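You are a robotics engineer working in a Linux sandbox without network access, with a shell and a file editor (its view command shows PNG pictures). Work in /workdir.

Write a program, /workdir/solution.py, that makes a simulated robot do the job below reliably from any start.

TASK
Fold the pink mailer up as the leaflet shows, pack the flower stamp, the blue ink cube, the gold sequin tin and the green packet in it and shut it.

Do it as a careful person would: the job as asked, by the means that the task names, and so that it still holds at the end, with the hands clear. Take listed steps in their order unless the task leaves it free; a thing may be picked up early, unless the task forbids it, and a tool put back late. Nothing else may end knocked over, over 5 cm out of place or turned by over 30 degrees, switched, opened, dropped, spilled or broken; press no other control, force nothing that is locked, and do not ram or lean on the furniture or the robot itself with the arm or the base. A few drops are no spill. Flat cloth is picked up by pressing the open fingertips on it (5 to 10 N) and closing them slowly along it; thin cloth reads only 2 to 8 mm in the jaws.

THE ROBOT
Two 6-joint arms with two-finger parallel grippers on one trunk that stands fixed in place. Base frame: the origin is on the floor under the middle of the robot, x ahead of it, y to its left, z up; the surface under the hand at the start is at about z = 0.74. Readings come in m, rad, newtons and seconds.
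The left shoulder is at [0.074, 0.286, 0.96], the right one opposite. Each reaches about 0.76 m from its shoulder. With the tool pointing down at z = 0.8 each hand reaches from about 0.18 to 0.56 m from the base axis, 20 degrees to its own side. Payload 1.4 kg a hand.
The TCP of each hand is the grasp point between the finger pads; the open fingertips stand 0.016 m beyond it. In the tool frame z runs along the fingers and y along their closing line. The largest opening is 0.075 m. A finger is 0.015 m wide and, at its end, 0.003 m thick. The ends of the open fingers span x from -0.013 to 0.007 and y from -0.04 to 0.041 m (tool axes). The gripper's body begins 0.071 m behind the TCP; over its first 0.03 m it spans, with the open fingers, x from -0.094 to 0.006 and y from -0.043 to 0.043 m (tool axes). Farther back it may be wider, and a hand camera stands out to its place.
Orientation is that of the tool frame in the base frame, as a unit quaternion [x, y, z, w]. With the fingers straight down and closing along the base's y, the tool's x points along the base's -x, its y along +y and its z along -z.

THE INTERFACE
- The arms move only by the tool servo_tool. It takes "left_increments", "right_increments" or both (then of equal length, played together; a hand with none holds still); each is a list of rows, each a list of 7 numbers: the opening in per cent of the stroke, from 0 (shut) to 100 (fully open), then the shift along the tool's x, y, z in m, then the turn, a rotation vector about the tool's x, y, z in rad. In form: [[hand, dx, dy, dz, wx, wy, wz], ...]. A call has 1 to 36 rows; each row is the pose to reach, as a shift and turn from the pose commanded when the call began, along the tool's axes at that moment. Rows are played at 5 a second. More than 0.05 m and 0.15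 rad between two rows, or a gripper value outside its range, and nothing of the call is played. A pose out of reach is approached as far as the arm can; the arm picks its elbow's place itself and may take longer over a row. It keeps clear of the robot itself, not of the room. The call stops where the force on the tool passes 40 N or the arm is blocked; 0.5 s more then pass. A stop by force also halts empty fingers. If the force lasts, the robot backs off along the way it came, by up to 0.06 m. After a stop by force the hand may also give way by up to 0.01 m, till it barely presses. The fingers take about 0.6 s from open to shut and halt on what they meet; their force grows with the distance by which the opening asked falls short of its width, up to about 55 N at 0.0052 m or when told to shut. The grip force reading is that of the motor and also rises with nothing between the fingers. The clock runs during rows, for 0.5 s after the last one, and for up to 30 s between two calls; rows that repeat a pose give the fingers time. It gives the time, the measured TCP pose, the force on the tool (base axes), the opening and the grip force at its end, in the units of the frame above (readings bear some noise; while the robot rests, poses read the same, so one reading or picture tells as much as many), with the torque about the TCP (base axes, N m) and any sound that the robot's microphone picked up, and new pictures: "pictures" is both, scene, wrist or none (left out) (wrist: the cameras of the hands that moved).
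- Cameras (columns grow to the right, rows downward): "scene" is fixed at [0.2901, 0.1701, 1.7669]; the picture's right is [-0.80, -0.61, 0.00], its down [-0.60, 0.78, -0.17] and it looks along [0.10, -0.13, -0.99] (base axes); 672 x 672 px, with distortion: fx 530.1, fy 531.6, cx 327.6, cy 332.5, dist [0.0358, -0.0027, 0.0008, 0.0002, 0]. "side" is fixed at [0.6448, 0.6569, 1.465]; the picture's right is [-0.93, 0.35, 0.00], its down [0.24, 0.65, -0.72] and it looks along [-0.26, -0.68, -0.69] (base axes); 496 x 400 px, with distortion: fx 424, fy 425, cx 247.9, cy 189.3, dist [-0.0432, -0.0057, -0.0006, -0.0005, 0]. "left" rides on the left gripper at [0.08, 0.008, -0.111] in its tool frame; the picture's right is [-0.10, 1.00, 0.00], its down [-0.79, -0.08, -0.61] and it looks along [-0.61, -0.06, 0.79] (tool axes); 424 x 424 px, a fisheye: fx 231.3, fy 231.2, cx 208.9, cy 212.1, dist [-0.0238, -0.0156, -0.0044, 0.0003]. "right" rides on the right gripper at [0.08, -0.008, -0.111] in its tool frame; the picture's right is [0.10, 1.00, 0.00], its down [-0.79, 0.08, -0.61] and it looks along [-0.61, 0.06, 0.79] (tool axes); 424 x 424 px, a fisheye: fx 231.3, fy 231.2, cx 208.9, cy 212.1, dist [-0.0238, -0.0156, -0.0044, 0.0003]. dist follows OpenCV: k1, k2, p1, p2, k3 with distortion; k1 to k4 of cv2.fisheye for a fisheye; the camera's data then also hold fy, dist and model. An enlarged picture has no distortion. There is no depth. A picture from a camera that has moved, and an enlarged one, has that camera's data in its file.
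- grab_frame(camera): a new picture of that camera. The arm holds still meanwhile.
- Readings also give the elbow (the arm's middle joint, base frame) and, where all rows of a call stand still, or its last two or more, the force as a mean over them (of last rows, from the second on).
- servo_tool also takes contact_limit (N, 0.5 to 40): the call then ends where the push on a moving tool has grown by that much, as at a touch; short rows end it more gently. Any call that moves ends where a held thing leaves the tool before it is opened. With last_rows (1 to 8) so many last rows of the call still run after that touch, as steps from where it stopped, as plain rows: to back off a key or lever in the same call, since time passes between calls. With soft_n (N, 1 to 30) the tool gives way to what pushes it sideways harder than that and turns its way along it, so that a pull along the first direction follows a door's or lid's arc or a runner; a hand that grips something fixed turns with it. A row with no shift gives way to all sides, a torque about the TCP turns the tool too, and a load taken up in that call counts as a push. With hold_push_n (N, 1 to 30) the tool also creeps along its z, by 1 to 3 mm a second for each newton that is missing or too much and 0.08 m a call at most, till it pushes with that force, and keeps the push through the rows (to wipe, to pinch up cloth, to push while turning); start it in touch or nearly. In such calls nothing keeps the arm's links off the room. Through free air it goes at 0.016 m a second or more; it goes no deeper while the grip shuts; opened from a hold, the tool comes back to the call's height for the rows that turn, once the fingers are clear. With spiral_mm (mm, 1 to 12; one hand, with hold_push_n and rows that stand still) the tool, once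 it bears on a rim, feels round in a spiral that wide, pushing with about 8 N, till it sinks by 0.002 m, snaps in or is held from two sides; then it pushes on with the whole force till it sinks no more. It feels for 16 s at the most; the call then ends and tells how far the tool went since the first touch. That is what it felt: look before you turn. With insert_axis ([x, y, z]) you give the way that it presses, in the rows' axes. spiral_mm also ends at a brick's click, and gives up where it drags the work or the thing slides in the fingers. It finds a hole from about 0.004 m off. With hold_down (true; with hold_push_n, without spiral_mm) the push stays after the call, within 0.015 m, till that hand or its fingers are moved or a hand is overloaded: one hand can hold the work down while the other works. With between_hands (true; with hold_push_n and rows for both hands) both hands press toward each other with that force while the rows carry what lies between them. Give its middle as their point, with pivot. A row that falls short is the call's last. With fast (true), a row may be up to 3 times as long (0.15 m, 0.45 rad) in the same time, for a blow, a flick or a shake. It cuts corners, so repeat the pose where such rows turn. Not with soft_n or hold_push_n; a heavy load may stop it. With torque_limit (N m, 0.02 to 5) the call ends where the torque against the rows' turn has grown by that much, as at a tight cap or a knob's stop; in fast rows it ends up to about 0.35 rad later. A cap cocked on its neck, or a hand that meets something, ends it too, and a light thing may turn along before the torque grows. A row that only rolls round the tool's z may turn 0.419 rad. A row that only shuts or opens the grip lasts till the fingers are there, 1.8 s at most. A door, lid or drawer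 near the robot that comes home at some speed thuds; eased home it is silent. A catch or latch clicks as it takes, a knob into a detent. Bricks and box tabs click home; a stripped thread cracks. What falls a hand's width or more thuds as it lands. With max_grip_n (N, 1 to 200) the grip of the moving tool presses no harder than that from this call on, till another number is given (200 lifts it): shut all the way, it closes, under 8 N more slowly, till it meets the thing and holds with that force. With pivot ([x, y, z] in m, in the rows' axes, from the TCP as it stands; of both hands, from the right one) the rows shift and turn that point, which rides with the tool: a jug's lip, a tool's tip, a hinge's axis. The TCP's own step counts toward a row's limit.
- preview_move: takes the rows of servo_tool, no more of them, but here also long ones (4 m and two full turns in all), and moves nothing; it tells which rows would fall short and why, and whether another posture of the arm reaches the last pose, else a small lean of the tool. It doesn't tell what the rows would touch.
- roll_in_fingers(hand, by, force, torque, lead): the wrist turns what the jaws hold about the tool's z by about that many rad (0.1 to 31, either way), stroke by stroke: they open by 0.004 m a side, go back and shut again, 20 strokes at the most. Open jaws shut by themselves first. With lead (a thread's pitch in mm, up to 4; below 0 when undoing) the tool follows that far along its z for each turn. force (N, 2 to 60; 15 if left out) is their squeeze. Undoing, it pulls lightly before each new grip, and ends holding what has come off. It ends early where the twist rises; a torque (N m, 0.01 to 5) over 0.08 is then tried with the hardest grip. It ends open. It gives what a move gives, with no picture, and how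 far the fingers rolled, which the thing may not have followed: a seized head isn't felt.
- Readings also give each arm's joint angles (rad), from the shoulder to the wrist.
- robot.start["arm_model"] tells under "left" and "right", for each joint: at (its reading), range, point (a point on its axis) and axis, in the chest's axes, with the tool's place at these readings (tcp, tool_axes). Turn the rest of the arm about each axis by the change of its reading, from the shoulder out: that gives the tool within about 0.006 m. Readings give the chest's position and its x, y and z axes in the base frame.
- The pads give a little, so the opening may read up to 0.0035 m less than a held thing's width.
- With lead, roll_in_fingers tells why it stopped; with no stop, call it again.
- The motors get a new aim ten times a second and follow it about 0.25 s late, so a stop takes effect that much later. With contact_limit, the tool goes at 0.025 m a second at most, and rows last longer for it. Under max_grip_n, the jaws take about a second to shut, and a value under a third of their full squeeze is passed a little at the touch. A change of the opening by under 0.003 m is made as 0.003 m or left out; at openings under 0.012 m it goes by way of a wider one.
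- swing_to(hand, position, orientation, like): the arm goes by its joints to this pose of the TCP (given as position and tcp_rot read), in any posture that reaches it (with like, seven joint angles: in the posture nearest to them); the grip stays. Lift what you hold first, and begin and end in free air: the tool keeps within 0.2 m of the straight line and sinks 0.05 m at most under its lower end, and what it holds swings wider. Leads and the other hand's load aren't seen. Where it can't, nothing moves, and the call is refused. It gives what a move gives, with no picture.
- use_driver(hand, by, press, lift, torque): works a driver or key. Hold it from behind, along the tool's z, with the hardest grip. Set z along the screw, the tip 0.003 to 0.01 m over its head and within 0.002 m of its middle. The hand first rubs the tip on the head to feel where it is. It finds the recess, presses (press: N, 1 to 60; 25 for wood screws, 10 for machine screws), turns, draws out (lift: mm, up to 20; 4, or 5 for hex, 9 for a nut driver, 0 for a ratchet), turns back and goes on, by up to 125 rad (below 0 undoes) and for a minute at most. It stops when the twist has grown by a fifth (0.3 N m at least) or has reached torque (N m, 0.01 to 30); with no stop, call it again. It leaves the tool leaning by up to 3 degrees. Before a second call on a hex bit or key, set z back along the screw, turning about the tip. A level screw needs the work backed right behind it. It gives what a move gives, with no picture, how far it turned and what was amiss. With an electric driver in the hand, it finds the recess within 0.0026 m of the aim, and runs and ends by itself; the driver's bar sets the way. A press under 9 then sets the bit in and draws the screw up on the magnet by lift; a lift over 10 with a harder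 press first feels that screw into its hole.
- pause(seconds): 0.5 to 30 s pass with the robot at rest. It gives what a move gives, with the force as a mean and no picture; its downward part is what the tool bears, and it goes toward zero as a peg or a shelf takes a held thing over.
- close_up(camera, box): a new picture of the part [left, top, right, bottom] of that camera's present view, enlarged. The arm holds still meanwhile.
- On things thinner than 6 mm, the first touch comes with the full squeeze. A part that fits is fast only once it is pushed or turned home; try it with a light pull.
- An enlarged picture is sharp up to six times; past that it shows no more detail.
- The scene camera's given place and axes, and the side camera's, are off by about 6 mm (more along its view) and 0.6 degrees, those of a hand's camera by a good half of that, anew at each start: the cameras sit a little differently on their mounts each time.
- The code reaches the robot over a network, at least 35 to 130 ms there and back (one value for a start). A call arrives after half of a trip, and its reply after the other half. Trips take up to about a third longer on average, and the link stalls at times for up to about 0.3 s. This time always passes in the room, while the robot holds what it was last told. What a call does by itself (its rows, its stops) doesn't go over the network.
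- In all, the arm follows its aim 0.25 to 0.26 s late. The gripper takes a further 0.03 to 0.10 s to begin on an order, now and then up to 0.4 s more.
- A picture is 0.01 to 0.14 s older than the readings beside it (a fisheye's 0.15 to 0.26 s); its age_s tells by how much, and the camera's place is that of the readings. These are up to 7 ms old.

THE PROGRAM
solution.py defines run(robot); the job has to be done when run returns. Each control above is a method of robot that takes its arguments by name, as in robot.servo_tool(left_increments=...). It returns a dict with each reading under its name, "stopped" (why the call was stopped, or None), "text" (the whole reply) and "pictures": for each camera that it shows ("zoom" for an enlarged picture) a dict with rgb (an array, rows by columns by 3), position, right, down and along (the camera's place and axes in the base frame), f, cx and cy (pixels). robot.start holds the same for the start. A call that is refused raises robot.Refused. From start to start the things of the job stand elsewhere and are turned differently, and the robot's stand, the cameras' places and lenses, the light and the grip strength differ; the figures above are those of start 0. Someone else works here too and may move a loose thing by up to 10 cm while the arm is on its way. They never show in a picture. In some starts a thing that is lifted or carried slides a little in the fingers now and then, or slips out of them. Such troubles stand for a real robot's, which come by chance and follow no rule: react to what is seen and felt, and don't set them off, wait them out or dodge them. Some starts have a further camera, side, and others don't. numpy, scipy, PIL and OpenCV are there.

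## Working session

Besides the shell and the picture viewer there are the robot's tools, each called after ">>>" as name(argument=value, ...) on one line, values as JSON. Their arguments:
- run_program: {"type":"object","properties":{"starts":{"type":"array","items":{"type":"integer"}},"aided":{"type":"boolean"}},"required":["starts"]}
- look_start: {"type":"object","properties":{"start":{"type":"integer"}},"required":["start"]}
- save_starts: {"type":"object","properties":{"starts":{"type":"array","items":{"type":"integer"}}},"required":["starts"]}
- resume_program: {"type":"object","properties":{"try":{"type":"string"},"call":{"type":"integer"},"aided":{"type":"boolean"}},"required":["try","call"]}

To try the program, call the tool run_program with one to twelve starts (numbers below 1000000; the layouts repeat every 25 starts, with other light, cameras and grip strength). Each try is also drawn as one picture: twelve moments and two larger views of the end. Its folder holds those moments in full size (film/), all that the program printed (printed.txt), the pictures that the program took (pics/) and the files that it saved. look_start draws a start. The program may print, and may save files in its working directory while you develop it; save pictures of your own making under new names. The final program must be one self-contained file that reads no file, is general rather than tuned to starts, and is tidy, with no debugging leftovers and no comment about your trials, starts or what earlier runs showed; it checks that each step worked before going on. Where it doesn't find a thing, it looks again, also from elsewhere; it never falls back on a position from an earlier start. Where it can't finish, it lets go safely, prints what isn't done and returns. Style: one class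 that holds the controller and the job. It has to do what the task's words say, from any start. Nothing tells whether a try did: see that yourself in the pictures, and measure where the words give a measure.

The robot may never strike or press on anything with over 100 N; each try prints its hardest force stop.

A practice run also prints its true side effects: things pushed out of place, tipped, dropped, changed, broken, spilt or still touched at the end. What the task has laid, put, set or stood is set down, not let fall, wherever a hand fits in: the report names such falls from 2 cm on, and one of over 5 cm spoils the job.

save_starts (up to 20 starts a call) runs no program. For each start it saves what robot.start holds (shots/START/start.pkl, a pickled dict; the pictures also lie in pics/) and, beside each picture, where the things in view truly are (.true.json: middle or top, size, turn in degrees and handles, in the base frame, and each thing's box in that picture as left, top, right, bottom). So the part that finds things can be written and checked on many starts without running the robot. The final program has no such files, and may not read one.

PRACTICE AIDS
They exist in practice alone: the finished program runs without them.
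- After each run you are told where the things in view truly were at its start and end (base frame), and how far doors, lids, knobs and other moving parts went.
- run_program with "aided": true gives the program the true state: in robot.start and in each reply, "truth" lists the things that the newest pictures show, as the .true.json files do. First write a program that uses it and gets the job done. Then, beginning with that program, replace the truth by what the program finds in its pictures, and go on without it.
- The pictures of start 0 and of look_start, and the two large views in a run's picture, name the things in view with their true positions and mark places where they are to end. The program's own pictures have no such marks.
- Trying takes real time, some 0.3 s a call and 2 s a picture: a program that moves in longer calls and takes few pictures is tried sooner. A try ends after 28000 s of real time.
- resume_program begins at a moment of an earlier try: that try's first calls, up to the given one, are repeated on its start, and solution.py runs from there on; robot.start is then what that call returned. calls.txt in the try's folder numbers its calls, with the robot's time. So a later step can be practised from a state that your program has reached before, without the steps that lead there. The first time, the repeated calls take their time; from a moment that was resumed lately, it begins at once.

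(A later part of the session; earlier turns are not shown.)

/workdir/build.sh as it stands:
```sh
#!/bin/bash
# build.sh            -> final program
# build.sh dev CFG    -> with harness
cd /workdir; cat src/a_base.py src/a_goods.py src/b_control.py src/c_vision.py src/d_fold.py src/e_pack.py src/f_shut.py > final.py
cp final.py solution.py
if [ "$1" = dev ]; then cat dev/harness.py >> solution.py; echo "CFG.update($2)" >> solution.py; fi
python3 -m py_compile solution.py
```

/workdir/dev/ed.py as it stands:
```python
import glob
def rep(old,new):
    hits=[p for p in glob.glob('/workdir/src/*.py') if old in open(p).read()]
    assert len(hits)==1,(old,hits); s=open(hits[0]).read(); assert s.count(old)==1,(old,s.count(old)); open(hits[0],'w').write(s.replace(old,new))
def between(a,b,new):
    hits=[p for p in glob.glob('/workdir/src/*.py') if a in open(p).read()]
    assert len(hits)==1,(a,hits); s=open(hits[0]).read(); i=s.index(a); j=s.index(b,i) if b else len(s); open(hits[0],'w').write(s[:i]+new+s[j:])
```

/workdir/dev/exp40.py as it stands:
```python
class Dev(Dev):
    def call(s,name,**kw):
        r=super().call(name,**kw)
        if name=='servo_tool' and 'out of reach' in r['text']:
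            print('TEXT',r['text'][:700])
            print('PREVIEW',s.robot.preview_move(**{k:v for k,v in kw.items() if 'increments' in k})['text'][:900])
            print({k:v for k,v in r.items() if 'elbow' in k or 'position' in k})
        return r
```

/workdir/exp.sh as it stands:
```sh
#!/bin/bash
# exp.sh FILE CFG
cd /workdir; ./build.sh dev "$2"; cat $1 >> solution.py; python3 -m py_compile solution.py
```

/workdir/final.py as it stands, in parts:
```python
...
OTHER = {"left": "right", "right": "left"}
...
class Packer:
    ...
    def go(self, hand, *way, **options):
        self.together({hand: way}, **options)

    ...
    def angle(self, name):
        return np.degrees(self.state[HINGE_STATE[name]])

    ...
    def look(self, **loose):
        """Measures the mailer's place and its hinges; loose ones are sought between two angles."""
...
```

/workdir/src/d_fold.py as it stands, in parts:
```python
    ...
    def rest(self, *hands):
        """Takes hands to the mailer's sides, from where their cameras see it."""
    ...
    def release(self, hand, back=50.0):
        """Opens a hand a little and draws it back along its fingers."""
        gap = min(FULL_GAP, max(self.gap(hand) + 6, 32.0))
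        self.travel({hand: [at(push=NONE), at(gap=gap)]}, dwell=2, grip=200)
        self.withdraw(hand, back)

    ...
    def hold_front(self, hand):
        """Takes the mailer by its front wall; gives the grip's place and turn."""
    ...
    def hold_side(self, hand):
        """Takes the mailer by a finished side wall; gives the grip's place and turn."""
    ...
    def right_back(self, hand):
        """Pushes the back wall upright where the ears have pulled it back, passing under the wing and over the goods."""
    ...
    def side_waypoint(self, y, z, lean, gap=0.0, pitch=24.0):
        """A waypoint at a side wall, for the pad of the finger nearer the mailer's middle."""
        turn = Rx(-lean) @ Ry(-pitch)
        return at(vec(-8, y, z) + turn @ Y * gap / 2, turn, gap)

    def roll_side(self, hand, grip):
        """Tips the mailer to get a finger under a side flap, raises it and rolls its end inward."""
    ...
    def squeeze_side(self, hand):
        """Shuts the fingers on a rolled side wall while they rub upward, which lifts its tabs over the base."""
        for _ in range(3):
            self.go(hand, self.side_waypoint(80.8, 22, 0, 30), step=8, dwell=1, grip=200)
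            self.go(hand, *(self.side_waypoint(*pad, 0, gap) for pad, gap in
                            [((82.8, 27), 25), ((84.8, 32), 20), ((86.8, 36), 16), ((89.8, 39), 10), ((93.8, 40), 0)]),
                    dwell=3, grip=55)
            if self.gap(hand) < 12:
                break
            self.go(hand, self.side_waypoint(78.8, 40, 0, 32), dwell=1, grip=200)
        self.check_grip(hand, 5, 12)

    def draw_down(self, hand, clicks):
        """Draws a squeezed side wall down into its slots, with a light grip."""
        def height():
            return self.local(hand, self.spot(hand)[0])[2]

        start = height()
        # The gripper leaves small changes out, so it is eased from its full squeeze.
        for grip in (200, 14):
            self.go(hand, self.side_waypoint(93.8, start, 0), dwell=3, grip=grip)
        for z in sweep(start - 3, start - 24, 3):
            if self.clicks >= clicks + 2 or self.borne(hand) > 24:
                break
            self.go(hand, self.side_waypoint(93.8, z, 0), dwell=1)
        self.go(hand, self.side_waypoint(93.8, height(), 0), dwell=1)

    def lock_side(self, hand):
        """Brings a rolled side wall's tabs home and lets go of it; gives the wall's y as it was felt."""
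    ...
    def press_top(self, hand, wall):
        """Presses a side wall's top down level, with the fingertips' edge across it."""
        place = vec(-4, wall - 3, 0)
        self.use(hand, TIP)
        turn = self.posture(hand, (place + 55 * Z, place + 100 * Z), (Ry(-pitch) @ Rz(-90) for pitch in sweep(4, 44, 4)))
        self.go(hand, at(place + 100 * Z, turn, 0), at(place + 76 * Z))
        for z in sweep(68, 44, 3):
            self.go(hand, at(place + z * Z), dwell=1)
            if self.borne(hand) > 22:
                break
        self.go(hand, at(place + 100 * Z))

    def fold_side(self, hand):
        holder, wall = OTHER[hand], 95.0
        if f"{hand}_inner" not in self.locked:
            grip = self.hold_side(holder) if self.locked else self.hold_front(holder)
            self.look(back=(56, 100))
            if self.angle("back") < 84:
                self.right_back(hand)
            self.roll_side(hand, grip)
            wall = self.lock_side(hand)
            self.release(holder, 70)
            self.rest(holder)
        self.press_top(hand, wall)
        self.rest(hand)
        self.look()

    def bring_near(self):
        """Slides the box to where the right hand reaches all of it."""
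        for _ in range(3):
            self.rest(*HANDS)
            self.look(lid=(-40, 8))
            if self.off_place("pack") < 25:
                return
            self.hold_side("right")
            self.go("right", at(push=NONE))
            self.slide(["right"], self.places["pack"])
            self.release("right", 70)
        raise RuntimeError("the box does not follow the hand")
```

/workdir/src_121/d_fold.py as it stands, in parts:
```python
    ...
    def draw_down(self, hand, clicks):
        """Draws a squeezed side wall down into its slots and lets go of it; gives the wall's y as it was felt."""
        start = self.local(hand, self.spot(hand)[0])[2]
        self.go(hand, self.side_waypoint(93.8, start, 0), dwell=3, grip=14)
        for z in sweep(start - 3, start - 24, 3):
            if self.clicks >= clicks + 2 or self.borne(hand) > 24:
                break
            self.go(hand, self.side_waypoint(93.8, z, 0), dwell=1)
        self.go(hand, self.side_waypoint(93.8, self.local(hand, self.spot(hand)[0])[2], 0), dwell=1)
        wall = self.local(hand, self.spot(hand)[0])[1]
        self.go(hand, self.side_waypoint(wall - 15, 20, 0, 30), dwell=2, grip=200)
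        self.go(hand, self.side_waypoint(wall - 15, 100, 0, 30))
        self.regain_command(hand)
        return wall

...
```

```bash
cd /workdir && awk '/^== 8/{f=1} f' runs/123_start3002/log.txt | cut -c1-170 | tail -42; echo; awk '/^== 7/{f=1} /^== 8/{f=0} f' runs/124_start3003/log.txt | cut -c1-170 | tail -62
```

```text
#236 t=393.2 pinch r tip=[ -6.3 -94.9  29.4] err=[ 1.7 -0.1 -0.6] rot=0.2 F=[0.3 0.1 1.1] gap=9.0 G=35 q=[ 51  54  69  36 109  41]
#237 t=394.2 hold_side r tip=[ -7.9 -94.3  28.1] err=[ 0.1  0.5 -1.9] rot=0.1 F=[-1.  -0.4  4.9] gap=9.0 G=36 q=[ 51  54  69  36 109  41]
  look14 #241 share=0.82 box=[404.8 179.8   4.3] d=[-14.2   3.8   0.3] tilt=0.0 back=88/88
     all front=91/90 back=88/88 lid=-24/-24 LFE=100 LBE=92 LW=2/2 RFE=90/90 RBE=90 RO=90/90 RT=90/89 RI=90/91 6.0s
#242 t=400.6 roll_side l tip=[ -9.6 249.9  11. ] err=[-1.6 -0.1 -1. ] rot=0.2 F=[-1.5 -0.6  0.4] gap=0.0 G=44 q=[-37  53  89  53  52 -32]
#243 t=401.6 roll_side r tip=[ -6.1 -97.4  31.8] err=[1.9 1.1 1.6] rot=0.6 F=[2.5 2.6 0.7] gap=9.0 G=35 q=[ 49  48  80  25 104  41]
#244 t=403.0 roll_side l tip=[ -9.3 214.9   8.8] err=[-1.3  0.9 -0.2] rot=0.4 F=[ 1.   0.7 -0.2] gap=0.0 G=44 q=[-33  50  96  45  51 -26]
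#245 t=404.8 roll_side r tip=[ -9.5 -96.   28.4] err=[-1.5 -1.2 -1.6] rot=0.4 F=[1.7 1.1 9.1] gap=9.0 G=36 q=[ 51  54  70  36 108  41]
#246 t=411.0 roll_side l tip=[-6.4 83.6 85.2] err=[ 1.6 -0.8  3.7] rot=0.9 F=[-1.5  0.   2.5] gap=60.5 G=0 q=[ -5  10 132   9  70  12]
#247 t=414.3 roll_side l tip=[-5.1 80.9 29.3] err=[ 2.9 -3.4  2.8] rot=1.3 F=[ 0.1 -0.6  2. ] gap=33.5 G=1 q=[  7  19 134   0  93  15]
#248 t=416.1 squeeze_side l tip=[-4.5 88.7 25.3] err=[ 3.5 -7.1  3.3] rot=1.9 F=[-0.5 -1.7  1.5] gap=31.0 G=0 q=[  7  19 134   0  95  14]
#249 t=418.2 squeeze_side l tip=[-8.9 96.1 38.6] err=[-0.9  2.3 -1.4] rot=0.7 F=[ 0.6 -1.9 -4.9] gap=8.7 G=50 q=[  7  17 133   5  97  14]
#250 t=419.6 draw_down l tip=[-9.2 96.  38.6] err=[-1.2  2.2 -0. ] rot=0.9 F=[ 0.5 -1.1 -4.1] gap=8.7 G=48 q=[  7  17 133   5  97  14]
#251 t=421.0 draw_down l tip=[-8.2 96.5 39.1] err=[-0.2  2.7  0.4] rot=0.8 F=[ 0.1  0.7 -3.5] gap=9.0 G=14 q=[  7  17 133   5  97  14]
#252 t=422.0 draw_down l tip=[-8.6 96.6 36.6] err=[-0.5  2.8  0.9] rot=0.9 F=[-0.2 -0.1 -0.5] gap=9.0 G=14 q=[  7  17 133   4  97  14]
#253 t=423.0 draw_down l tip=[-8.2 95.9 34. ] err=[-0.2  2.   1.3] rot=0.9 F=[0.6 0.3 0.2] gap=9.0 G=13 q=[  7  18 133   4  97  14]
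#254 t=424.0 draw_down l tip=[-8.  96.5 31.1] err=[0.1 2.7 1.4] rot=0.9 F=[0.9 0.5 1. ] gap=9.0 G=14 q=[  7  18 133   3  97  14]
#255 t=425.0 draw_down l tip=[-6.9 95.5 28.8] err=[1.2 1.7 2.2] rot=0.7 F=[0.6 0.4 2.4] gap=9.0 G=14 q=[  7  19 133   1  97  14]
#256 t=426.0 draw_down l tip=[-7.6 96.2 27.6] err=[0.4 2.4 3.9] rot=0.7 F=[-2.   0.6  9.7] gap=9.0 G=13 q=[  7  19 134   1  97  14]
   heard 257 click, click
#257 t=426.9 draw_down l tip=[-6.3 96.7 25.9] err=[1.7 2.8 5.3] rot=0.7 F=[-4.6  1.6 15.8] gap=9.3 G=14 q=[  7  19 134   1  97  14]
#258 t=427.9 draw_down l tip=[-6.3 95.2 26.9] err=[1.8 1.4 1. ] rot=0.8 F=[-1.7  0.8  1. ] gap=9.3 G=14 q=[  7  19 134   1  97  14]
#259 t=429.1 lock_side l tip=[-7.8 95.5 21.6] err=[0.2 0.2 1.5] rot=0.5 F=[-1.   0.2  0.8] gap=30.1 G=0 q=[  7  20 134   0  97  14]
#260 t=430.5 lock_side l tip=[-8.8 95.4 97.7] err=[-0.8  0.2 -2.3] rot=0.4 F=[-0.1  0.  -1.3] gap=30.1 G=0 q=[  7   8 127  19  97  14]
#261 t=432.3 release r tip=[ -7.4 -92.8  31.3] err=[0.6 2.  1.3] rot=0.2 F=[-1.4 -1.6  0.6] gap=31.9 G=0 q=[ 52  54  69  36 108  41]
#262 t=433.7 withdraw r tip=[-35.9 -92.4  91.4] err=[ 0.6  2.4 -2.5] rot=0.3 F=[ 1.8  1.8 -0.6] gap=31.9 G=0 q=[ 54  45  70  45 109  43]
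#263 t=436.7 rest r tip=[  -6.6 -200.5  131.1] err=[ 1.  -0.4  1.1] rot=0.4 F=[-1.6 -0.8  0.2] gap=75.0 G=0 q=[ 33  31  86  43  65 -62]
#264 t=440.5 press_top l tip=[-4.6 91.4 76.5] err=[-0.6 -0.9  0.5] rot=0.2 F=[ 0.8 -0.7  0.7] gap=0.0 G=44 q=[ 14  22 114  38  93 -68]
#265 t=441.5 press_top l tip=[-4.8 91.5 68.9] err=[-0.8 -0.8  0.9] rot=0.1 F=[-0.1  0.7 -0. ] gap=0.0 G=43 q=[ 14  23 115  37  93 -68]
#266 t=442.5 press_top l tip=[-5.3 91.3 67.3] err=[-1.3 -1.   2.3] rot=0.2 F=[-0.2 -1.1  4.4] gap=0.0 G=44 q=[ 14  23 115  36  94 -68]
#267 t=443.5 press_top l tip=[-5.2 92.9 66.2] err=[-1.2  0.7  4.2] rot=0.5 F=[-0.5 -1.8  9.5] gap=0.0 G=44 q=[ 14  23 115  36  94 -68]
#268 t=444.5 press_top l tip=[-5.  95.1 65.9] err=[-1.   2.8  6.9] rot=1.2 F=[-3.8 -1.1 12.4] gap=0.0 G=44 q=[ 14  23 115  36  94 -68]
#269 t=445.5 press_top l tip=[-5.  98.1 64.7] err=[-1.   5.9  8.7] rot=2.3 F=[-3.1 -1.1 15.2] gap=0.0 G=44 q=[ 14  23 115  36  96 -68]
#270 t=446.5 press_top l tip=[ -4.2 104.9  63.7] err=[-0.2 12.6 10.7] rot=4.3 F=[-2.7  0.7 15.3] gap=0.0 G=44 q=[ 14  24 115  36  98 -68]
#271 t=447.5 press_top l tip=[ -4.7 111.6  61.7] err=[-0.7 19.3 11.7] rot=6.2 F=[-1.3  3.3 14.6] gap=0.0 G=43 q=[ 14  24 116  36  99 -68]
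#272 t=448.4 press_top l tip=[ -5.2 118.2  58.9] err=[-1.2 26.  11.9] rot=7.7 F=[-1.5  3.8 14.3] gap=0.0 G=44 q=[ 14  25 116  35 101 -68]
#273 t=449.4 press_top l tip=[-3.7 94.5 45.3] err=[0.3 2.3 1.3] rot=1.1 F=[ 0.5  0.9 -0.4] gap=0.0 G=44 q=[ 14  26 116  32  94 -68]
#274 t=450.6 press_top l tip=[-5.  93.6 99.7] err=[-1.   1.3 -0.3] rot=0.5 F=[ 1.3 -0.9 -0.8] gap=0.0 G=43 q=[ 14  19 111  43  94 -68]
#275 t=452.0 rest l tip=[-12.7 198.7 131. ] err=[-0.4 -1.2  1. ] rot=0.2 F=[-1.5 -1.1  0.1] gap=75.0 G=0 q=[ -21   21  102   64   64 -105]
  look15 #279 share=0.86 box=[426.2 137.1   7.4] d=[-13.8   5.1   0.4] tilt=0.0 
     all front=92/89 back=89 lid=-25 LFE=90/90 LBE=90 LO=90/90 LT=90/95 LI=90/86 LW=2/2 RFE=90/90 RBE=90 RO=89/90 RT=90/88 RI=90/91 3.8s
== 9 bringing the box near @279 t=453.4 real=111

== 7 the right wall @186 t=309.5 real=0
#187 t=312.1 hold_front l tip=[-58.6  55.2  32.8] err=[1.1 0.2 0.8] rot=0.4 F=[-0.8  0.8  0.5] gap=40.0 G=0 q=[ -1  19 132  26  56 -93]
#188 t=315.3 pinch l tip=[-60.1  55.   32.1] err=[1.4 0.  0.1] rot=0.1 F=[0.3 0.1 0.8] gap=2.5 G=29 q=[ -1  19 132  25  56 -93]
#189 t=316.3 hold_front l tip=[-61.   56.   31.4] err=[ 0.5  1.  -0.6] rot=0.2 F=[ 1.2 -0.1  6.6] gap=2.5 G=29 q=[ -1  19 133  25  56 -93]
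  look12 #193 share=0.87 box=[412.5 191.9   3. ] d=[-1.5  1.9 -0. ] tilt=0.0 back=68/68 LFE=99/92 LBE=98/89 RBE=64/86
     all front=93/90 back=68/68 lid=-26 LFE=99/92 LBE=98/89 LW=4 RFE=93 RBE=64/86 5.1s
#194 t=322.4 right_back r tip=[ 107.5 -167.5   44.3] err=[0.  0.5 1. ] rot=0.4 F=[ 0.4 -0.2  0.7] gap=0.0 G=42 q=[ 18  62  87 -29  34  51]
#195 t=324.3 right_back r tip=[106.9 -83.2  43.2] err=[-0.6 -0.2 -0. ] rot=0.2 F=[-1.6 -1.4  2.5] gap=0.0 G=42 q=[ 28  67  78 -32  41  60]
#196 t=326.5 right_back r tip=[ 59.2 -83.5  40.4] err=[-1.1 -0.4 -1.2] rot=0.4 F=[ 3.5 -0.8  0.1] gap=0.0 G=43 q=[ 30  61  94 -43  43  62]
#197 t=328.0 right_back r tip=[  86.  -168.2   43.4] err=[ 1.4 -0.2 -0.7] rot=0.4 F=[ 1.2  0.8 -0.8] gap=0.0 G=42 q=[ 19  59  95 -35  35  53]
#198 t=330.6 roll_side r tip=[  -7.4 -250.4   13.2] err=[ 0.6 -0.4  1.2] rot=0.1 F=[ 0.2 -0.   1.3] gap=0.0 G=42 q=[ 18  38 118  -8  54  25]
#199 t=331.6 roll_side l tip=[-60.1  60.   36.7] err=[ 1.4  0.8 -0.3] rot=0.6 F=[ 1.4 -0.6  0.8] gap=2.5 G=29 q=[ -6  21 132  28  49 -99]
#200 t=333.0 roll_side r tip=[  -8.4 -213.6    9.5] err=[-0.4  0.4  0.5] rot=0.3 F=[-2.  -0.3 -0.2] gap=0.0 G=42 q=[ 24  40 115 -10  56  31]
#201 t=334.7 roll_side l tip=[-62.4  54.9  31.2] err=[-0.9 -0.1 -0.8] rot=0.1 F=[ 0.7 -0.5  7.4] gap=2.5 G=29 q=[ -1  19 133  25  56 -92]
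#202 t=340.9 roll_side r tip=[ -5.9 -80.   86.7] err=[2.1 4.3 5.3] rot=1.6 F=[-0.8 -0.7  1.5] gap=60.5 G=0 q=[49 36 93 10 92 48]
#203 t=343.7 roll_side r tip=[ -4.9 -80.5  30.4] err=[3.1 3.9 3.9] rot=1.3 F=[-1.  -1.6  3.3] gap=33.1 G=2 q=[ 54  52  72  30 107  47]
#204 t=344.9 squeeze_side r tip=[ -3.1 -86.9  25.6] err=[4.9 8.9 3.5] rot=2.4 F=[-1.4 -0.3  1.4] gap=29.2 G=1 q=[ 54  53  71  31 108  46]
#205 t=347.1 squeeze_side r tip=[ -9.4 -95.8  36.2] err=[-1.4 -2.  -3.8] rot=0.8 F=[ 0.4 -1.1 -4.1] gap=8.6 G=40 q=[ 54  53  69  36 109  46]
#206 t=348.4 draw_down r tip=[ -9.3 -95.7  34.6] err=[-1.2 -1.9 -1.6] rot=0.7 F=[ 0.9  0.2 -0.8] gap=8.6 G=40 q=[ 54  53  69  36 109  46]
#207 t=349.8 draw_down r tip=[ -9.3 -95.7  34.6] err=[-1.2 -1.9 -1.6] rot=0.7 F=[-0.5  1.3 -1.3] gap=8.6 G=40 q=[ 54  53  69  36 109  46]
#208 t=350.8 draw_down r tip=[ -9.3 -95.8  33.7] err=[-1.3 -2.   0.5] rot=0.7 F=[ 1.7 -0.3  0. ] gap=8.6 G=40 q=[ 54  53  70  35 109  46]
#209 t=351.7 draw_down r tip=[ -9.3 -95.3  30.8] err=[-1.3 -1.5  0.5] rot=0.7 F=[ 1.  -0.2  0.1] gap=8.6 G=40 q=[ 54  53  70  35 109  46]
#210 t=352.7 draw_down r tip=[ -9.2 -94.7  28.7] err=[-1.2 -0.9  1.5] rot=0.6 F=[1.2 0.4 3.4] gap=8.6 G=40 q=[ 54  53  70  34 109  46]
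#211 t=353.7 draw_down r tip=[ -8.9 -94.3  28.8] err=[-0.9 -0.5  4.6] rot=0.5 F=[-0.2 -0.5  6.8] gap=8.6 G=40 q=[ 54  53  70  34 109  46]
#212 t=354.6 draw_down r tip=[ -8.5 -93.9  27.1] err=[-0.5 -0.1  5.9] rot=0.5 F=[-2.3 -3.1  8. ] gap=8.6 G=40 q=[ 54  53  70  34 109  46]
#213 t=355.6 draw_down r tip=[ -8.7 -94.7  26.4] err=[-0.7 -0.9  8.1] rot=0.5 F=[-1.5 -0.2 14. ] gap=8.6 G=40 q=[ 54  53  71  33 109  46]
#214 t=356.6 draw_down r tip=[ -8.4 -94.8  25.5] err=[-0.4 -1.  10.3] rot=0.6 F=[-3.1 -3.  15.8] gap=8.6 G=40 q=[ 54  54  70  34 109  46]
#215 t=357.5 draw_down r tip=[ -7.8 -95.5  25.2] err=[ 0.2 -1.7 13. ] rot=0.7 F=[-2.9 -1.2 20.3] gap=8.6 G=40 q=[ 54  53  71  33 109  46]
#216 t=358.5 draw_down r tip=[ -7.3 -94.9  27.6] err=[ 0.7 -1.1  2.4] rot=0.7 F=[-2.3 -2.7  1.9] gap=8.6 G=40 q=[ 54  53  71  33 109  46]
#217 t=359.7 lock_side r tip=[ -7.4 -95.5  21.6] err=[ 0.6 -0.6  1.6] rot=0.3 F=[-0.1  0.5  0.5] gap=29.5 G=0 q=[ 54  54  71  32 109  46]
#218 t=360.6 squeeze_side r tip=[ -8.5 -96.8  21.1] err=[-0.5 -1.  -0.9] rot=0.4 F=[1.1 0.6 0. ] gap=29.5 G=0 q=[ 54  54  71  33 109  46]
#219 t=362.8 squeeze_side r tip=[-10.7 -95.8  35.3] err=[-2.7 -2.  -4.7] rot=0.8 F=[-0.2 -0.4 -3.3] gap=8.6 G=55 q=[ 54  53  69  36 109  46]
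#220 t=364.2 draw_down r tip=[-10.8 -96.   33.2] err=[-2.8 -2.2 -2.1] rot=0.8 F=[-0.3 -0.5 -1.5] gap=8.6 G=55 q=[ 54  53  70  36 109  46]
#221 t=365.6 draw_down r tip=[-10.1 -96.2  34.1] err=[-2.1 -2.4 -1.2] rot=0.7 F=[ 1.2  0.9 -1.2] gap=9.0 G=17 q=[ 54  53  70  36 109  46]
#222 t=366.5 draw_down r tip=[-10.2 -96.3  32.3] err=[-2.2 -2.5 -0. ] rot=0.7 F=[-0.8 -0.1  1.3] gap=9.0 G=17 q=[ 54  53  70  35 109  46]
#223 t=367.5 draw_down r tip=[-10.2 -95.8  30.2] err=[-2.2 -2.   1. ] rot=0.6 F=[-0.8 -1.6  2. ] gap=9.0 G=17 q=[ 54  53  70  35 109  46]
#224 t=368.4 draw_down r tip=[ -9.9 -94.9  29.1] err=[-1.9 -1.1  2.8] rot=0.4 F=[-0.2 -0.3  6.7] gap=9.0 G=17 q=[ 54  53  70  34 109  46]
#225 t=369.4 draw_down r tip=[ -9.9 -94.9  28.6] err=[-1.8 -1.1  5.3] rot=0.4 F=[-1.9 -0.9  8.8] gap=9.0 G=18 q=[ 54  53  70  34 109  46]
#226 t=370.4 draw_down r tip=[-10.1 -95.6  27.6] err=[-2.1 -1.7  7.4] rot=0.6 F=[-2.1 -0.7 11.6] gap=9.0 G=18 q=[ 54  53  70  34 109  46]
#227 t=371.3 draw_down r tip=[ -8.7 -95.7  27.5] err=[-0.7 -1.9 10.2] rot=0.6 F=[-3.4 -0.9 13.9] gap=9.0 G=17 q=[ 54  53  70  34 109  46]
   heard 228 click, click
#228 t=372.8 draw_down r tip=[ -8.3 -96.7  25.1] err=[-0.3 -2.9 10.8] rot=1.0 F=[-4.1 -2.3 15.5] gap=9.4 G=16 q=[ 54  54  71  34 110  46]
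#229 t=373.8 draw_down r tip=[ -7.9 -95.9  28.2] err=[ 0.1 -2.1  3.1] rot=0.9 F=[-2.7 -3.5  3.9] gap=9.0 G=16 q=[ 54  53  70  34 110  46]
#230 t=374.9 lock_side r tip=[ -8.3 -96.7  20.9] err=[-0.3 -0.8  0.9] rot=0.3 F=[ 0.8  2.1 -1. ] gap=30.2 G=0 q=[ 54  54  71  33 109  46]
#231 t=376.3 lock_side r tip=[ -8.6 -96.5  98.3] err=[-0.6 -0.6 -1.7] rot=0.5 F=[ 0.2 -1.5 -0.5] gap=30.2 G=0 q=[ 54  49  62  47 109  46]
#232 t=378.1 release l tip=[-61.7  54.9  32.3] err=[-0.2 -0.1  0.3] rot=0.2 F=[-1.1 -0.1  0.6] gap=32.0 G=0 q=[ -1  19 133  25  55 -93]
#233 t=379.4 withdraw l tip=[-62.2  94.1  89.7] err=[-0.7 -1.   0.4] rot=0.1 F=[ 0.3 -0.5 -1. ] gap=32.0 G=0 q=[  -9   12  126   45   56 -102]
#234 t=380.8 rest l tip=[-17.5 199.3 130.1] err=[-0.5 -0.2  0.2] rot=0.5 F=[-0.2  0.2  0.2] gap=74.9 G=0 q=[ -23   21  102   65   62 -116]
#235 t=384.6 press_top r tip=[ -4.6 -92.7  76.2] err=[-0.6  0.2  0.2] rot=0.2 F=[-1.7 -2.4 -0. ] gap=0.0 G=39 q=[ 59  59  51  52 107 -37]
#236 t=385.6 press_top r tip=[ -4.9 -91.8  68.9] err=[-0.9  1.1  0.9] rot=0.1 F=[0.6 2.  2.4] gap=0.0 G=39 q=[ 59  59  52  50 107 -38]
#237 t=386.5 press_top r tip=[ -3.8 -92.9  68.4] err=[ 0.2 -0.   3.4] rot=0.5 F=[-0.8  1.4  4.5] gap=0.0 G=39 q=[ 59  59  53  50 108 -38]
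#238 t=387.5 press_top r tip=[ -3.2 -93.7  67.5] err=[ 0.8 -0.8  5.5] rot=1.2 F=[-1.4 -0.8  6.8] gap=0.0 G=39 q=[ 59  59  53  50 108 -38]
#239 t=388.4 press_top r tip=[ -2.6 -94.   67.1] err=[ 1.4 -1.1  8.1] rot=1.4 F=[-1.1  2.4  9.8] gap=0.0 G=39 q=[ 59  59  53  49 109 -38]
#240 t=389.4 press_top r tip=[ -2.5 -94.4  65.7] err=[ 1.5 -1.5  9.7] rot=1.7 F=[-1.7  2.1 12. ] gap=0.0 G=39 q=[ 59  59  54  49 109 -38]
#241 t=390.4 press_top r tip=[ -2.6 -93.7  65.3] err=[ 1.4 -0.8 12.2] rot=1.9 F=[-3.9  2.6 14.3] gap=0.0 G=39 q=[ 60  59  54  48 109 -38]
#242 t=391.3 press_top r tip=[ -2.4 -94.5  64.1] err=[ 1.6 -1.6 14.1] rot=2.1 F=[-4.1  2.6 17.9] gap=0.0 G=39 q=[ 60  59  54  48 109 -38]
#243 t=392.3 press_top r tip=[ -2.9 -94.3  63.1] err=[ 1.1 -1.4 16.1] rot=2.2 F=[-7.1  0.4 16.9] gap=0.0 G=38 q=[ 60  59  54  48 109 -38]
#244 t=393.3 press_top r tip=[ -2.8 -94.4  63.1] err=[ 1.2 -1.5 19.1] rot=2.6 F=[-6.8  1.3 20.9] gap=0.0 G=39 q=[ 60  59  55  48 110 -38]
#245 t=394.4 press_top r tip=[ -5.1 -92.7  99. ] err=[-1.   0.2 -1. ] rot=0.6 F=[-2.  -2.5 -0.6] gap=0.0 G=40 q=[ 59  58  48  56 108 -38]
#246 t=396.0 rest r tip=[  -1.8 -199.2  129.4] err=[ 1.2  1.  -0.6] rot=0.4 F=[ 2.2  0.9 -0.6] gap=74.9 G=0 q=[ 35  30  88  39  65 -58]
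  look13 #250 share=0.83 box=[409.7 189.7   3.2] d=[-0.3  1.7  0.2] tilt=0.0 LFE=101/92
     all front=93 back=90 lid=-31 LFE=101/92 LBE=97 LW=6/3 RFE=90/90 RBE=90/90 RO=89/90 RT=90/90 RI=90/89 3.7s
```

```bash
cd /workdir && python3 - <<'E'
exec(open('/workdir/dev/ed.py').read())
between('    def fold_side(self, hand):','    def bring_near(self):','''    def fold_side(self, hand):
        holder, wall = OTHER[hand], 95.0
        by_side = f"{holder}_inner" in self.locked
        if f"{hand}_inner" in self.locked:
            self.hold_front(holder)
        else:
            grip = self.hold_side(holder) if by_side else self.hold_front(holder)
            self.look(back=(56, 100))
            if self.angle("back") < 84:
                self.right_back(hand)
            self.roll_side(hand, grip)
            wall = self.lock_side(hand)
            if by_side:
                self.release(holder, 70)
                self.hold_front(holder)
        self.press_top(hand, wall)
        self.rest(hand)
        self.release(holder, 70)
        self.rest(holder)
        self.look()

''')
rep('''        # The gripper leaves small changes out, so it is eased from its full squeeze.
        for grip in (200, 14):
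            self.go(hand, self.side_waypoint(93.8, start, 0), dwell=3, grip=grip)
''','''        self.go(hand, self.side_waypoint(93.8, start, 0), dwell=3, grip=14)
''')
rep('''                    dwell=3, grip=55)
''','''                    dwell=3)
''')
rep('''        """Presses a side wall's top down level, with the fingertips' edge across it."""''','''        """Presses a side wall's top down level, with the fingertips' edge across it. The front wall must be held."""''')
E
./exp.sh dev/exp40.py "resume=[('121_start3002',8),('121_start3003',7)],stop=9,loud=True"
```

```text
(no output)
```

>>> resume_program(try="121_start3002", call=234)

```text
start 3002: the program ran to its end; ended at 459 s after 46 calls; force stops 0; side effects: none; picture: runs/125_start3002/film.png
truly, at the start (base frame, m): pink mailer middle [0.369, 0.15, 0.741], turned -109.0 degrees; flower stamp middle [0.366, -0.232, 0.757], turned -55.0 degrees; pink mailer inside top [0.373, 0.149, 0.743], turned -109.0 degrees; blue ink cube middle [0.43, -0.197, 0.757], turned -69.0 degrees; gold sequin tin middle [0.495, -0.161, 0.757], turned -61.0 degrees; green packet middle [0.559, -0.126, 0.757], turned -57.0 degrees; pink mailer right front ear middle [0.243, 0.064, 0.741], turned to -0.0 degrees (shut 90.0, open 0.0); pink mailer right outer wall middle [0.327, 0.027, 0.741], turned to 0.0 degrees (shut 90.0, open 0.0); pink mailer front wall middle [0.281, 0.18, 0.741], turned to 0.0 degrees (shut 90.0, open 0.0); pink mailer right wall top middle [0.316, -0.006, 0.741], turned to 0.0 degrees (shut 90.0, open 0.0); pink mailer right inner wall middle [0.305, -0.038, 0.741], turned to 0.0 degrees (shut 90.0, open 0.0); pink mailer right back ear middle [0.416, 0.005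, 0.741], turned to 0.0 degrees (shut 90.0, open 0.0); swap goods board middle [0.462, -0.179, 0.744], turned -61.0 degrees; pink mailer back wall middle [0.457, 0.12, 0.741], turned to -0.0 degrees (shut 90.0, open 0.0); pink mailer left front ear middle [0.321, 0.296, 0.741], turned to -0.0 degrees (shut 90.0, open 0.0); pink mailer left outer wall middle [0.41, 0.273, 0.741], turned to 0.0 degrees (shut 90.0, open 0.0)
truly, at the end (base frame, m): pink mailer middle [0.419, 0.178, 0.741], turned -86.0 degrees; flower stamp middle [0.366, -0.232, 0.757], turned -55.0 degrees; pink mailer inside top [0.423, 0.178, 0.743], turned -86.0 degrees; blue ink cube middle [0.43, -0.197, 0.757], turned -69.0 degrees; gold sequin tin middle [0.495, -0.161, 0.757], turned -61.0 degrees; green packet middle [0.559, -0.126, 0.757], turned -57.0 degrees; pink mailer left wall top middle [0.412, 0.273, 0.804], turned to 91.5 degrees (shut 90.0, open 0.0); pink mailer left lid wing middle [0.498, 0.295, 0.86], turned to 1.6 degrees (shut 90.0, open 0.0); pink mailer right lid wing middle [0.515, 0.074, 0.86], turned to 0.3 degrees (shut 90.0, open 0.0); pink mailer right wall top middle [0.426, 0.083, 0.805], turned to 88.4 degrees (shut 90.0, open 0.0); pink mailer left outer wall middle [0.411, 0.276, 0.773], turned to 89.6 degrees (shut 90.0, open 0.0); pink mailer left front ear middle [0.378, 0.27, 0.772], turned to 89.5 degrees (shut 90.0, open 0.0); pink mailer left inner wall middle [0.412, 0.269, 0.773], turned to 87.8 degrees (shut 90.0, open 0.0); pink mailer right outer wall middle [0.426, 0.08, 0.773], turned to 89.6 degrees (shut 90.0, open 0.0); pink mailer left back ear middle [0.446, 0.275, 0.772], turned to 89.5 degrees (shut 90.0, open 0.0); pink mailer right inner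 wall middle [0.426, 0.087, 0.774], turned to 91.0 degrees (shut 90.0, open 0.0)
truly, parts that move: pink mailer right front ear turns from 90 (shut) to 0 (open) degrees: -0 at the start, -0 to 90 on the way, 89.5 at the end; pink mailer right outer wall turns from 90 (shut) to 0 (open) degrees: 0 at the start, 0 to 90.4 on the way, 89.6 at the end; pink mailer front wall turns from 90 (shut) to 0 (open) degrees: 0 at the start, 0 to 90 on the way, 89.9 at the end; pink mailer right wall top turns from 90 (shut) to 0 (open) degrees: 0 at the start, 0 to 89.6 on the way, 88.4 at the end; pink mailer right inner wall turns from 90 (shut) to 0 (open) degrees: 0 at the start, 0 to 91.3 on the way, 91 at the end; pink mailer right back ear turns from 90 (shut) to 0 (open) degrees: 0 at the start, 0 to 0 on the way, 0 at the end; pink mailer back wall turns from 90 (shut) to 0 (open) degrees: -0 at the start, -0 to 89.3 on the way, 89.3 at the end; pink mailer left front ear turns from 90 (shut) to 0 (open) degrees: -0 at the start, -0 to 93.1 on the way, 89.5 at the end
resumed 121_start3002 8
== 8 the left wall @234 t=386.4 real=0
  look14 #241 share=0.81 box=[405.1 180.4   4.3]  back=88
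  look15 #280 share=0.83 box=[406.  182.7   4.4]  
== 9 bringing the box near @280 t=459.0 real=116
```

>>> resume_program(try="121_start3003", call=186)

```text
start 3003: the program ran to its end; ended at 451 s after 94 calls; force stops 0; side effects: none; picture: runs/126_start3003/film.png
truly, at the start (base frame, m): pink mailer middle [0.431, 0.226, 0.741], turned -117.0 degrees; flower stamp middle [0.371, -0.163, 0.757], turned -94.0 degrees; pink mailer inside top [0.434, 0.224, 0.743], turned -117.0 degrees; blue ink cube middle [0.442, -0.176, 0.757], turned -108.0 degrees; gold sequin tin middle [0.515, -0.19, 0.757], turned -100.0 degrees; green packet middle [0.587, -0.203, 0.757], turned -96.0 degrees; pink mailer right front ear middle [0.293, 0.159, 0.741], turned to -0.0 degrees (shut 90.0, open 0.0); pink mailer right outer wall middle [0.371, 0.11, 0.741], turned to 0.0 degrees (shut 90.0, open 0.0); pink mailer front wall middle [0.348, 0.268, 0.741], turned to 0.0 degrees (shut 90.0, open 0.0); pink mailer right wall top middle [0.355, 0.079, 0.741], turned to 0.0 degrees (shut 90.0, open 0.0); swap goods board middle [0.479, -0.183, 0.744], turned -100.0 degrees; pink mailer right inner wall middle [0.34, 0.049, 0.741], turned to 0.0 degrees (shut 90.0, open 0.0); pink mailer right back ear middle [0.456, 0.075, 0.741], turned to 0.0 degrees (shut 90.0, open 0.0); pink mailer back wall middle [0.514, 0.183, 0.741], turned to -0.0 degrees (shut 90.0, open 0.0); pink mailer left front ear middle [0.405, 0.377, 0.741], turned to -0.0 degrees (shut 90.0, open 0.0); pink mailer left outer wall middle [0.49, 0.342, 0.741], turned to 0.0 degrees (shut 90.0, open 0.0)
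truly, at the end (base frame, m): pink mailer middle [0.409, 0.188, 0.741], turned -87.0 degrees; flower stamp middle [0.371, -0.163, 0.757], turned -94.0 degrees; pink mailer inside top [0.413, 0.189, 0.743], turned -87.0 degrees; blue ink cube middle [0.442, -0.176, 0.757], turned -108.0 degrees; gold sequin tin middle [0.515, -0.19, 0.757], turned -100.0 degrees; green packet middle [0.587, -0.203, 0.757], turned -96.0 degrees; pink mailer left wall top middle [0.404, 0.283, 0.804], turned to 90.7 degrees (shut 90.0, open 0.0); pink mailer right lid wing middle [0.507, 0.084, 0.858], turned to 0.2 degrees (shut 90.0, open 0.0); pink mailer right wall top middle [0.415, 0.093, 0.805], turned to 89.2 degrees (shut 90.0, open 0.0); pink mailer left lid wing middle [0.492, 0.304, 0.859], turned to 3.3 degrees (shut 90.0, open 0.0); pink mailer left outer wall middle [0.404, 0.287, 0.773], turned to 89.6 degrees (shut 90.0, open 0.0); pink mailer right outer wall middle [0.415, 0.09, 0.773], turned to 89.6 degrees (shut 90.0, open 0.0); pink mailer left front ear middle [0.37, 0.281, 0.772], turned to 89.5 degrees (shut 90.0, open 0.0); pink mailer left inner wall middle [0.404, 0.28, 0.773], turned to 88.7 degrees (shut 90.0, open 0.0); pink mailer right inner wall middle [0.415, 0.097, 0.774], turned to 90.1 degrees (shut 90.0, open 0.0); pink mailer right front ear middle [0.381, 0.091, 0.772], turned to 89.5 degrees (shut 90.0, open 0.0)
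truly, parts that move: pink mailer right front ear turns from 90 (shut) to 0 (open) degrees: -0 at the start, -0 to 90 on the way, 89.5 at the end; pink mailer right outer wall turns from 90 (shut) to 0 (open) degrees: 0 at the start, 0 to 90.4 on the way, 89.6 at the end; pink mailer front wall turns from 90 (shut) to 0 (open) degrees: 0 at the start, 0 to 90.6 on the way, 90.2 at the end; pink mailer right wall top turns from 90 (shut) to 0 (open) degrees: 0 at the start, -0.1 to 99.3 on the way, 89.2 at the end; pink mailer right inner wall turns from 90 (shut) to 0 (open) degrees: 0 at the start, 0 to 110.7 on the way, 90.1 at the end; pink mailer right back ear turns from 90 (shut) to 0 (open) degrees: 0 at the start, 0 to 90 on the way, 89.5 at the end; pink mailer back wall turns from 90 (shut) to 0 (open) degrees: -0 at the start, -0 to 92.2 on the way, 89.3 at the end; pink mailer left front ear turns from 90 (shut) to 0 (open) degrees: -0 at the start, -0 to 91.8 on the way, 89.5 at the end
resumed 121_start3003 7
== 7 the right wall @186 t=309.5 real=0
  look12 #193 share=0.86 box=[412.2 191.8   3. ]  back=68
  look13 #235 share=0.83 box=[409.2 190.3   3.3]  
== 8 the left wall @235 t=380.8 real=127
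  look14 #242 share=0.80 box=[408.2 188.3   3.2]  back=89
  look15 #280 share=0.82 box=[409.6 190.8   3. ]  
== 9 bringing the box near @280 t=451.1 real=247
```

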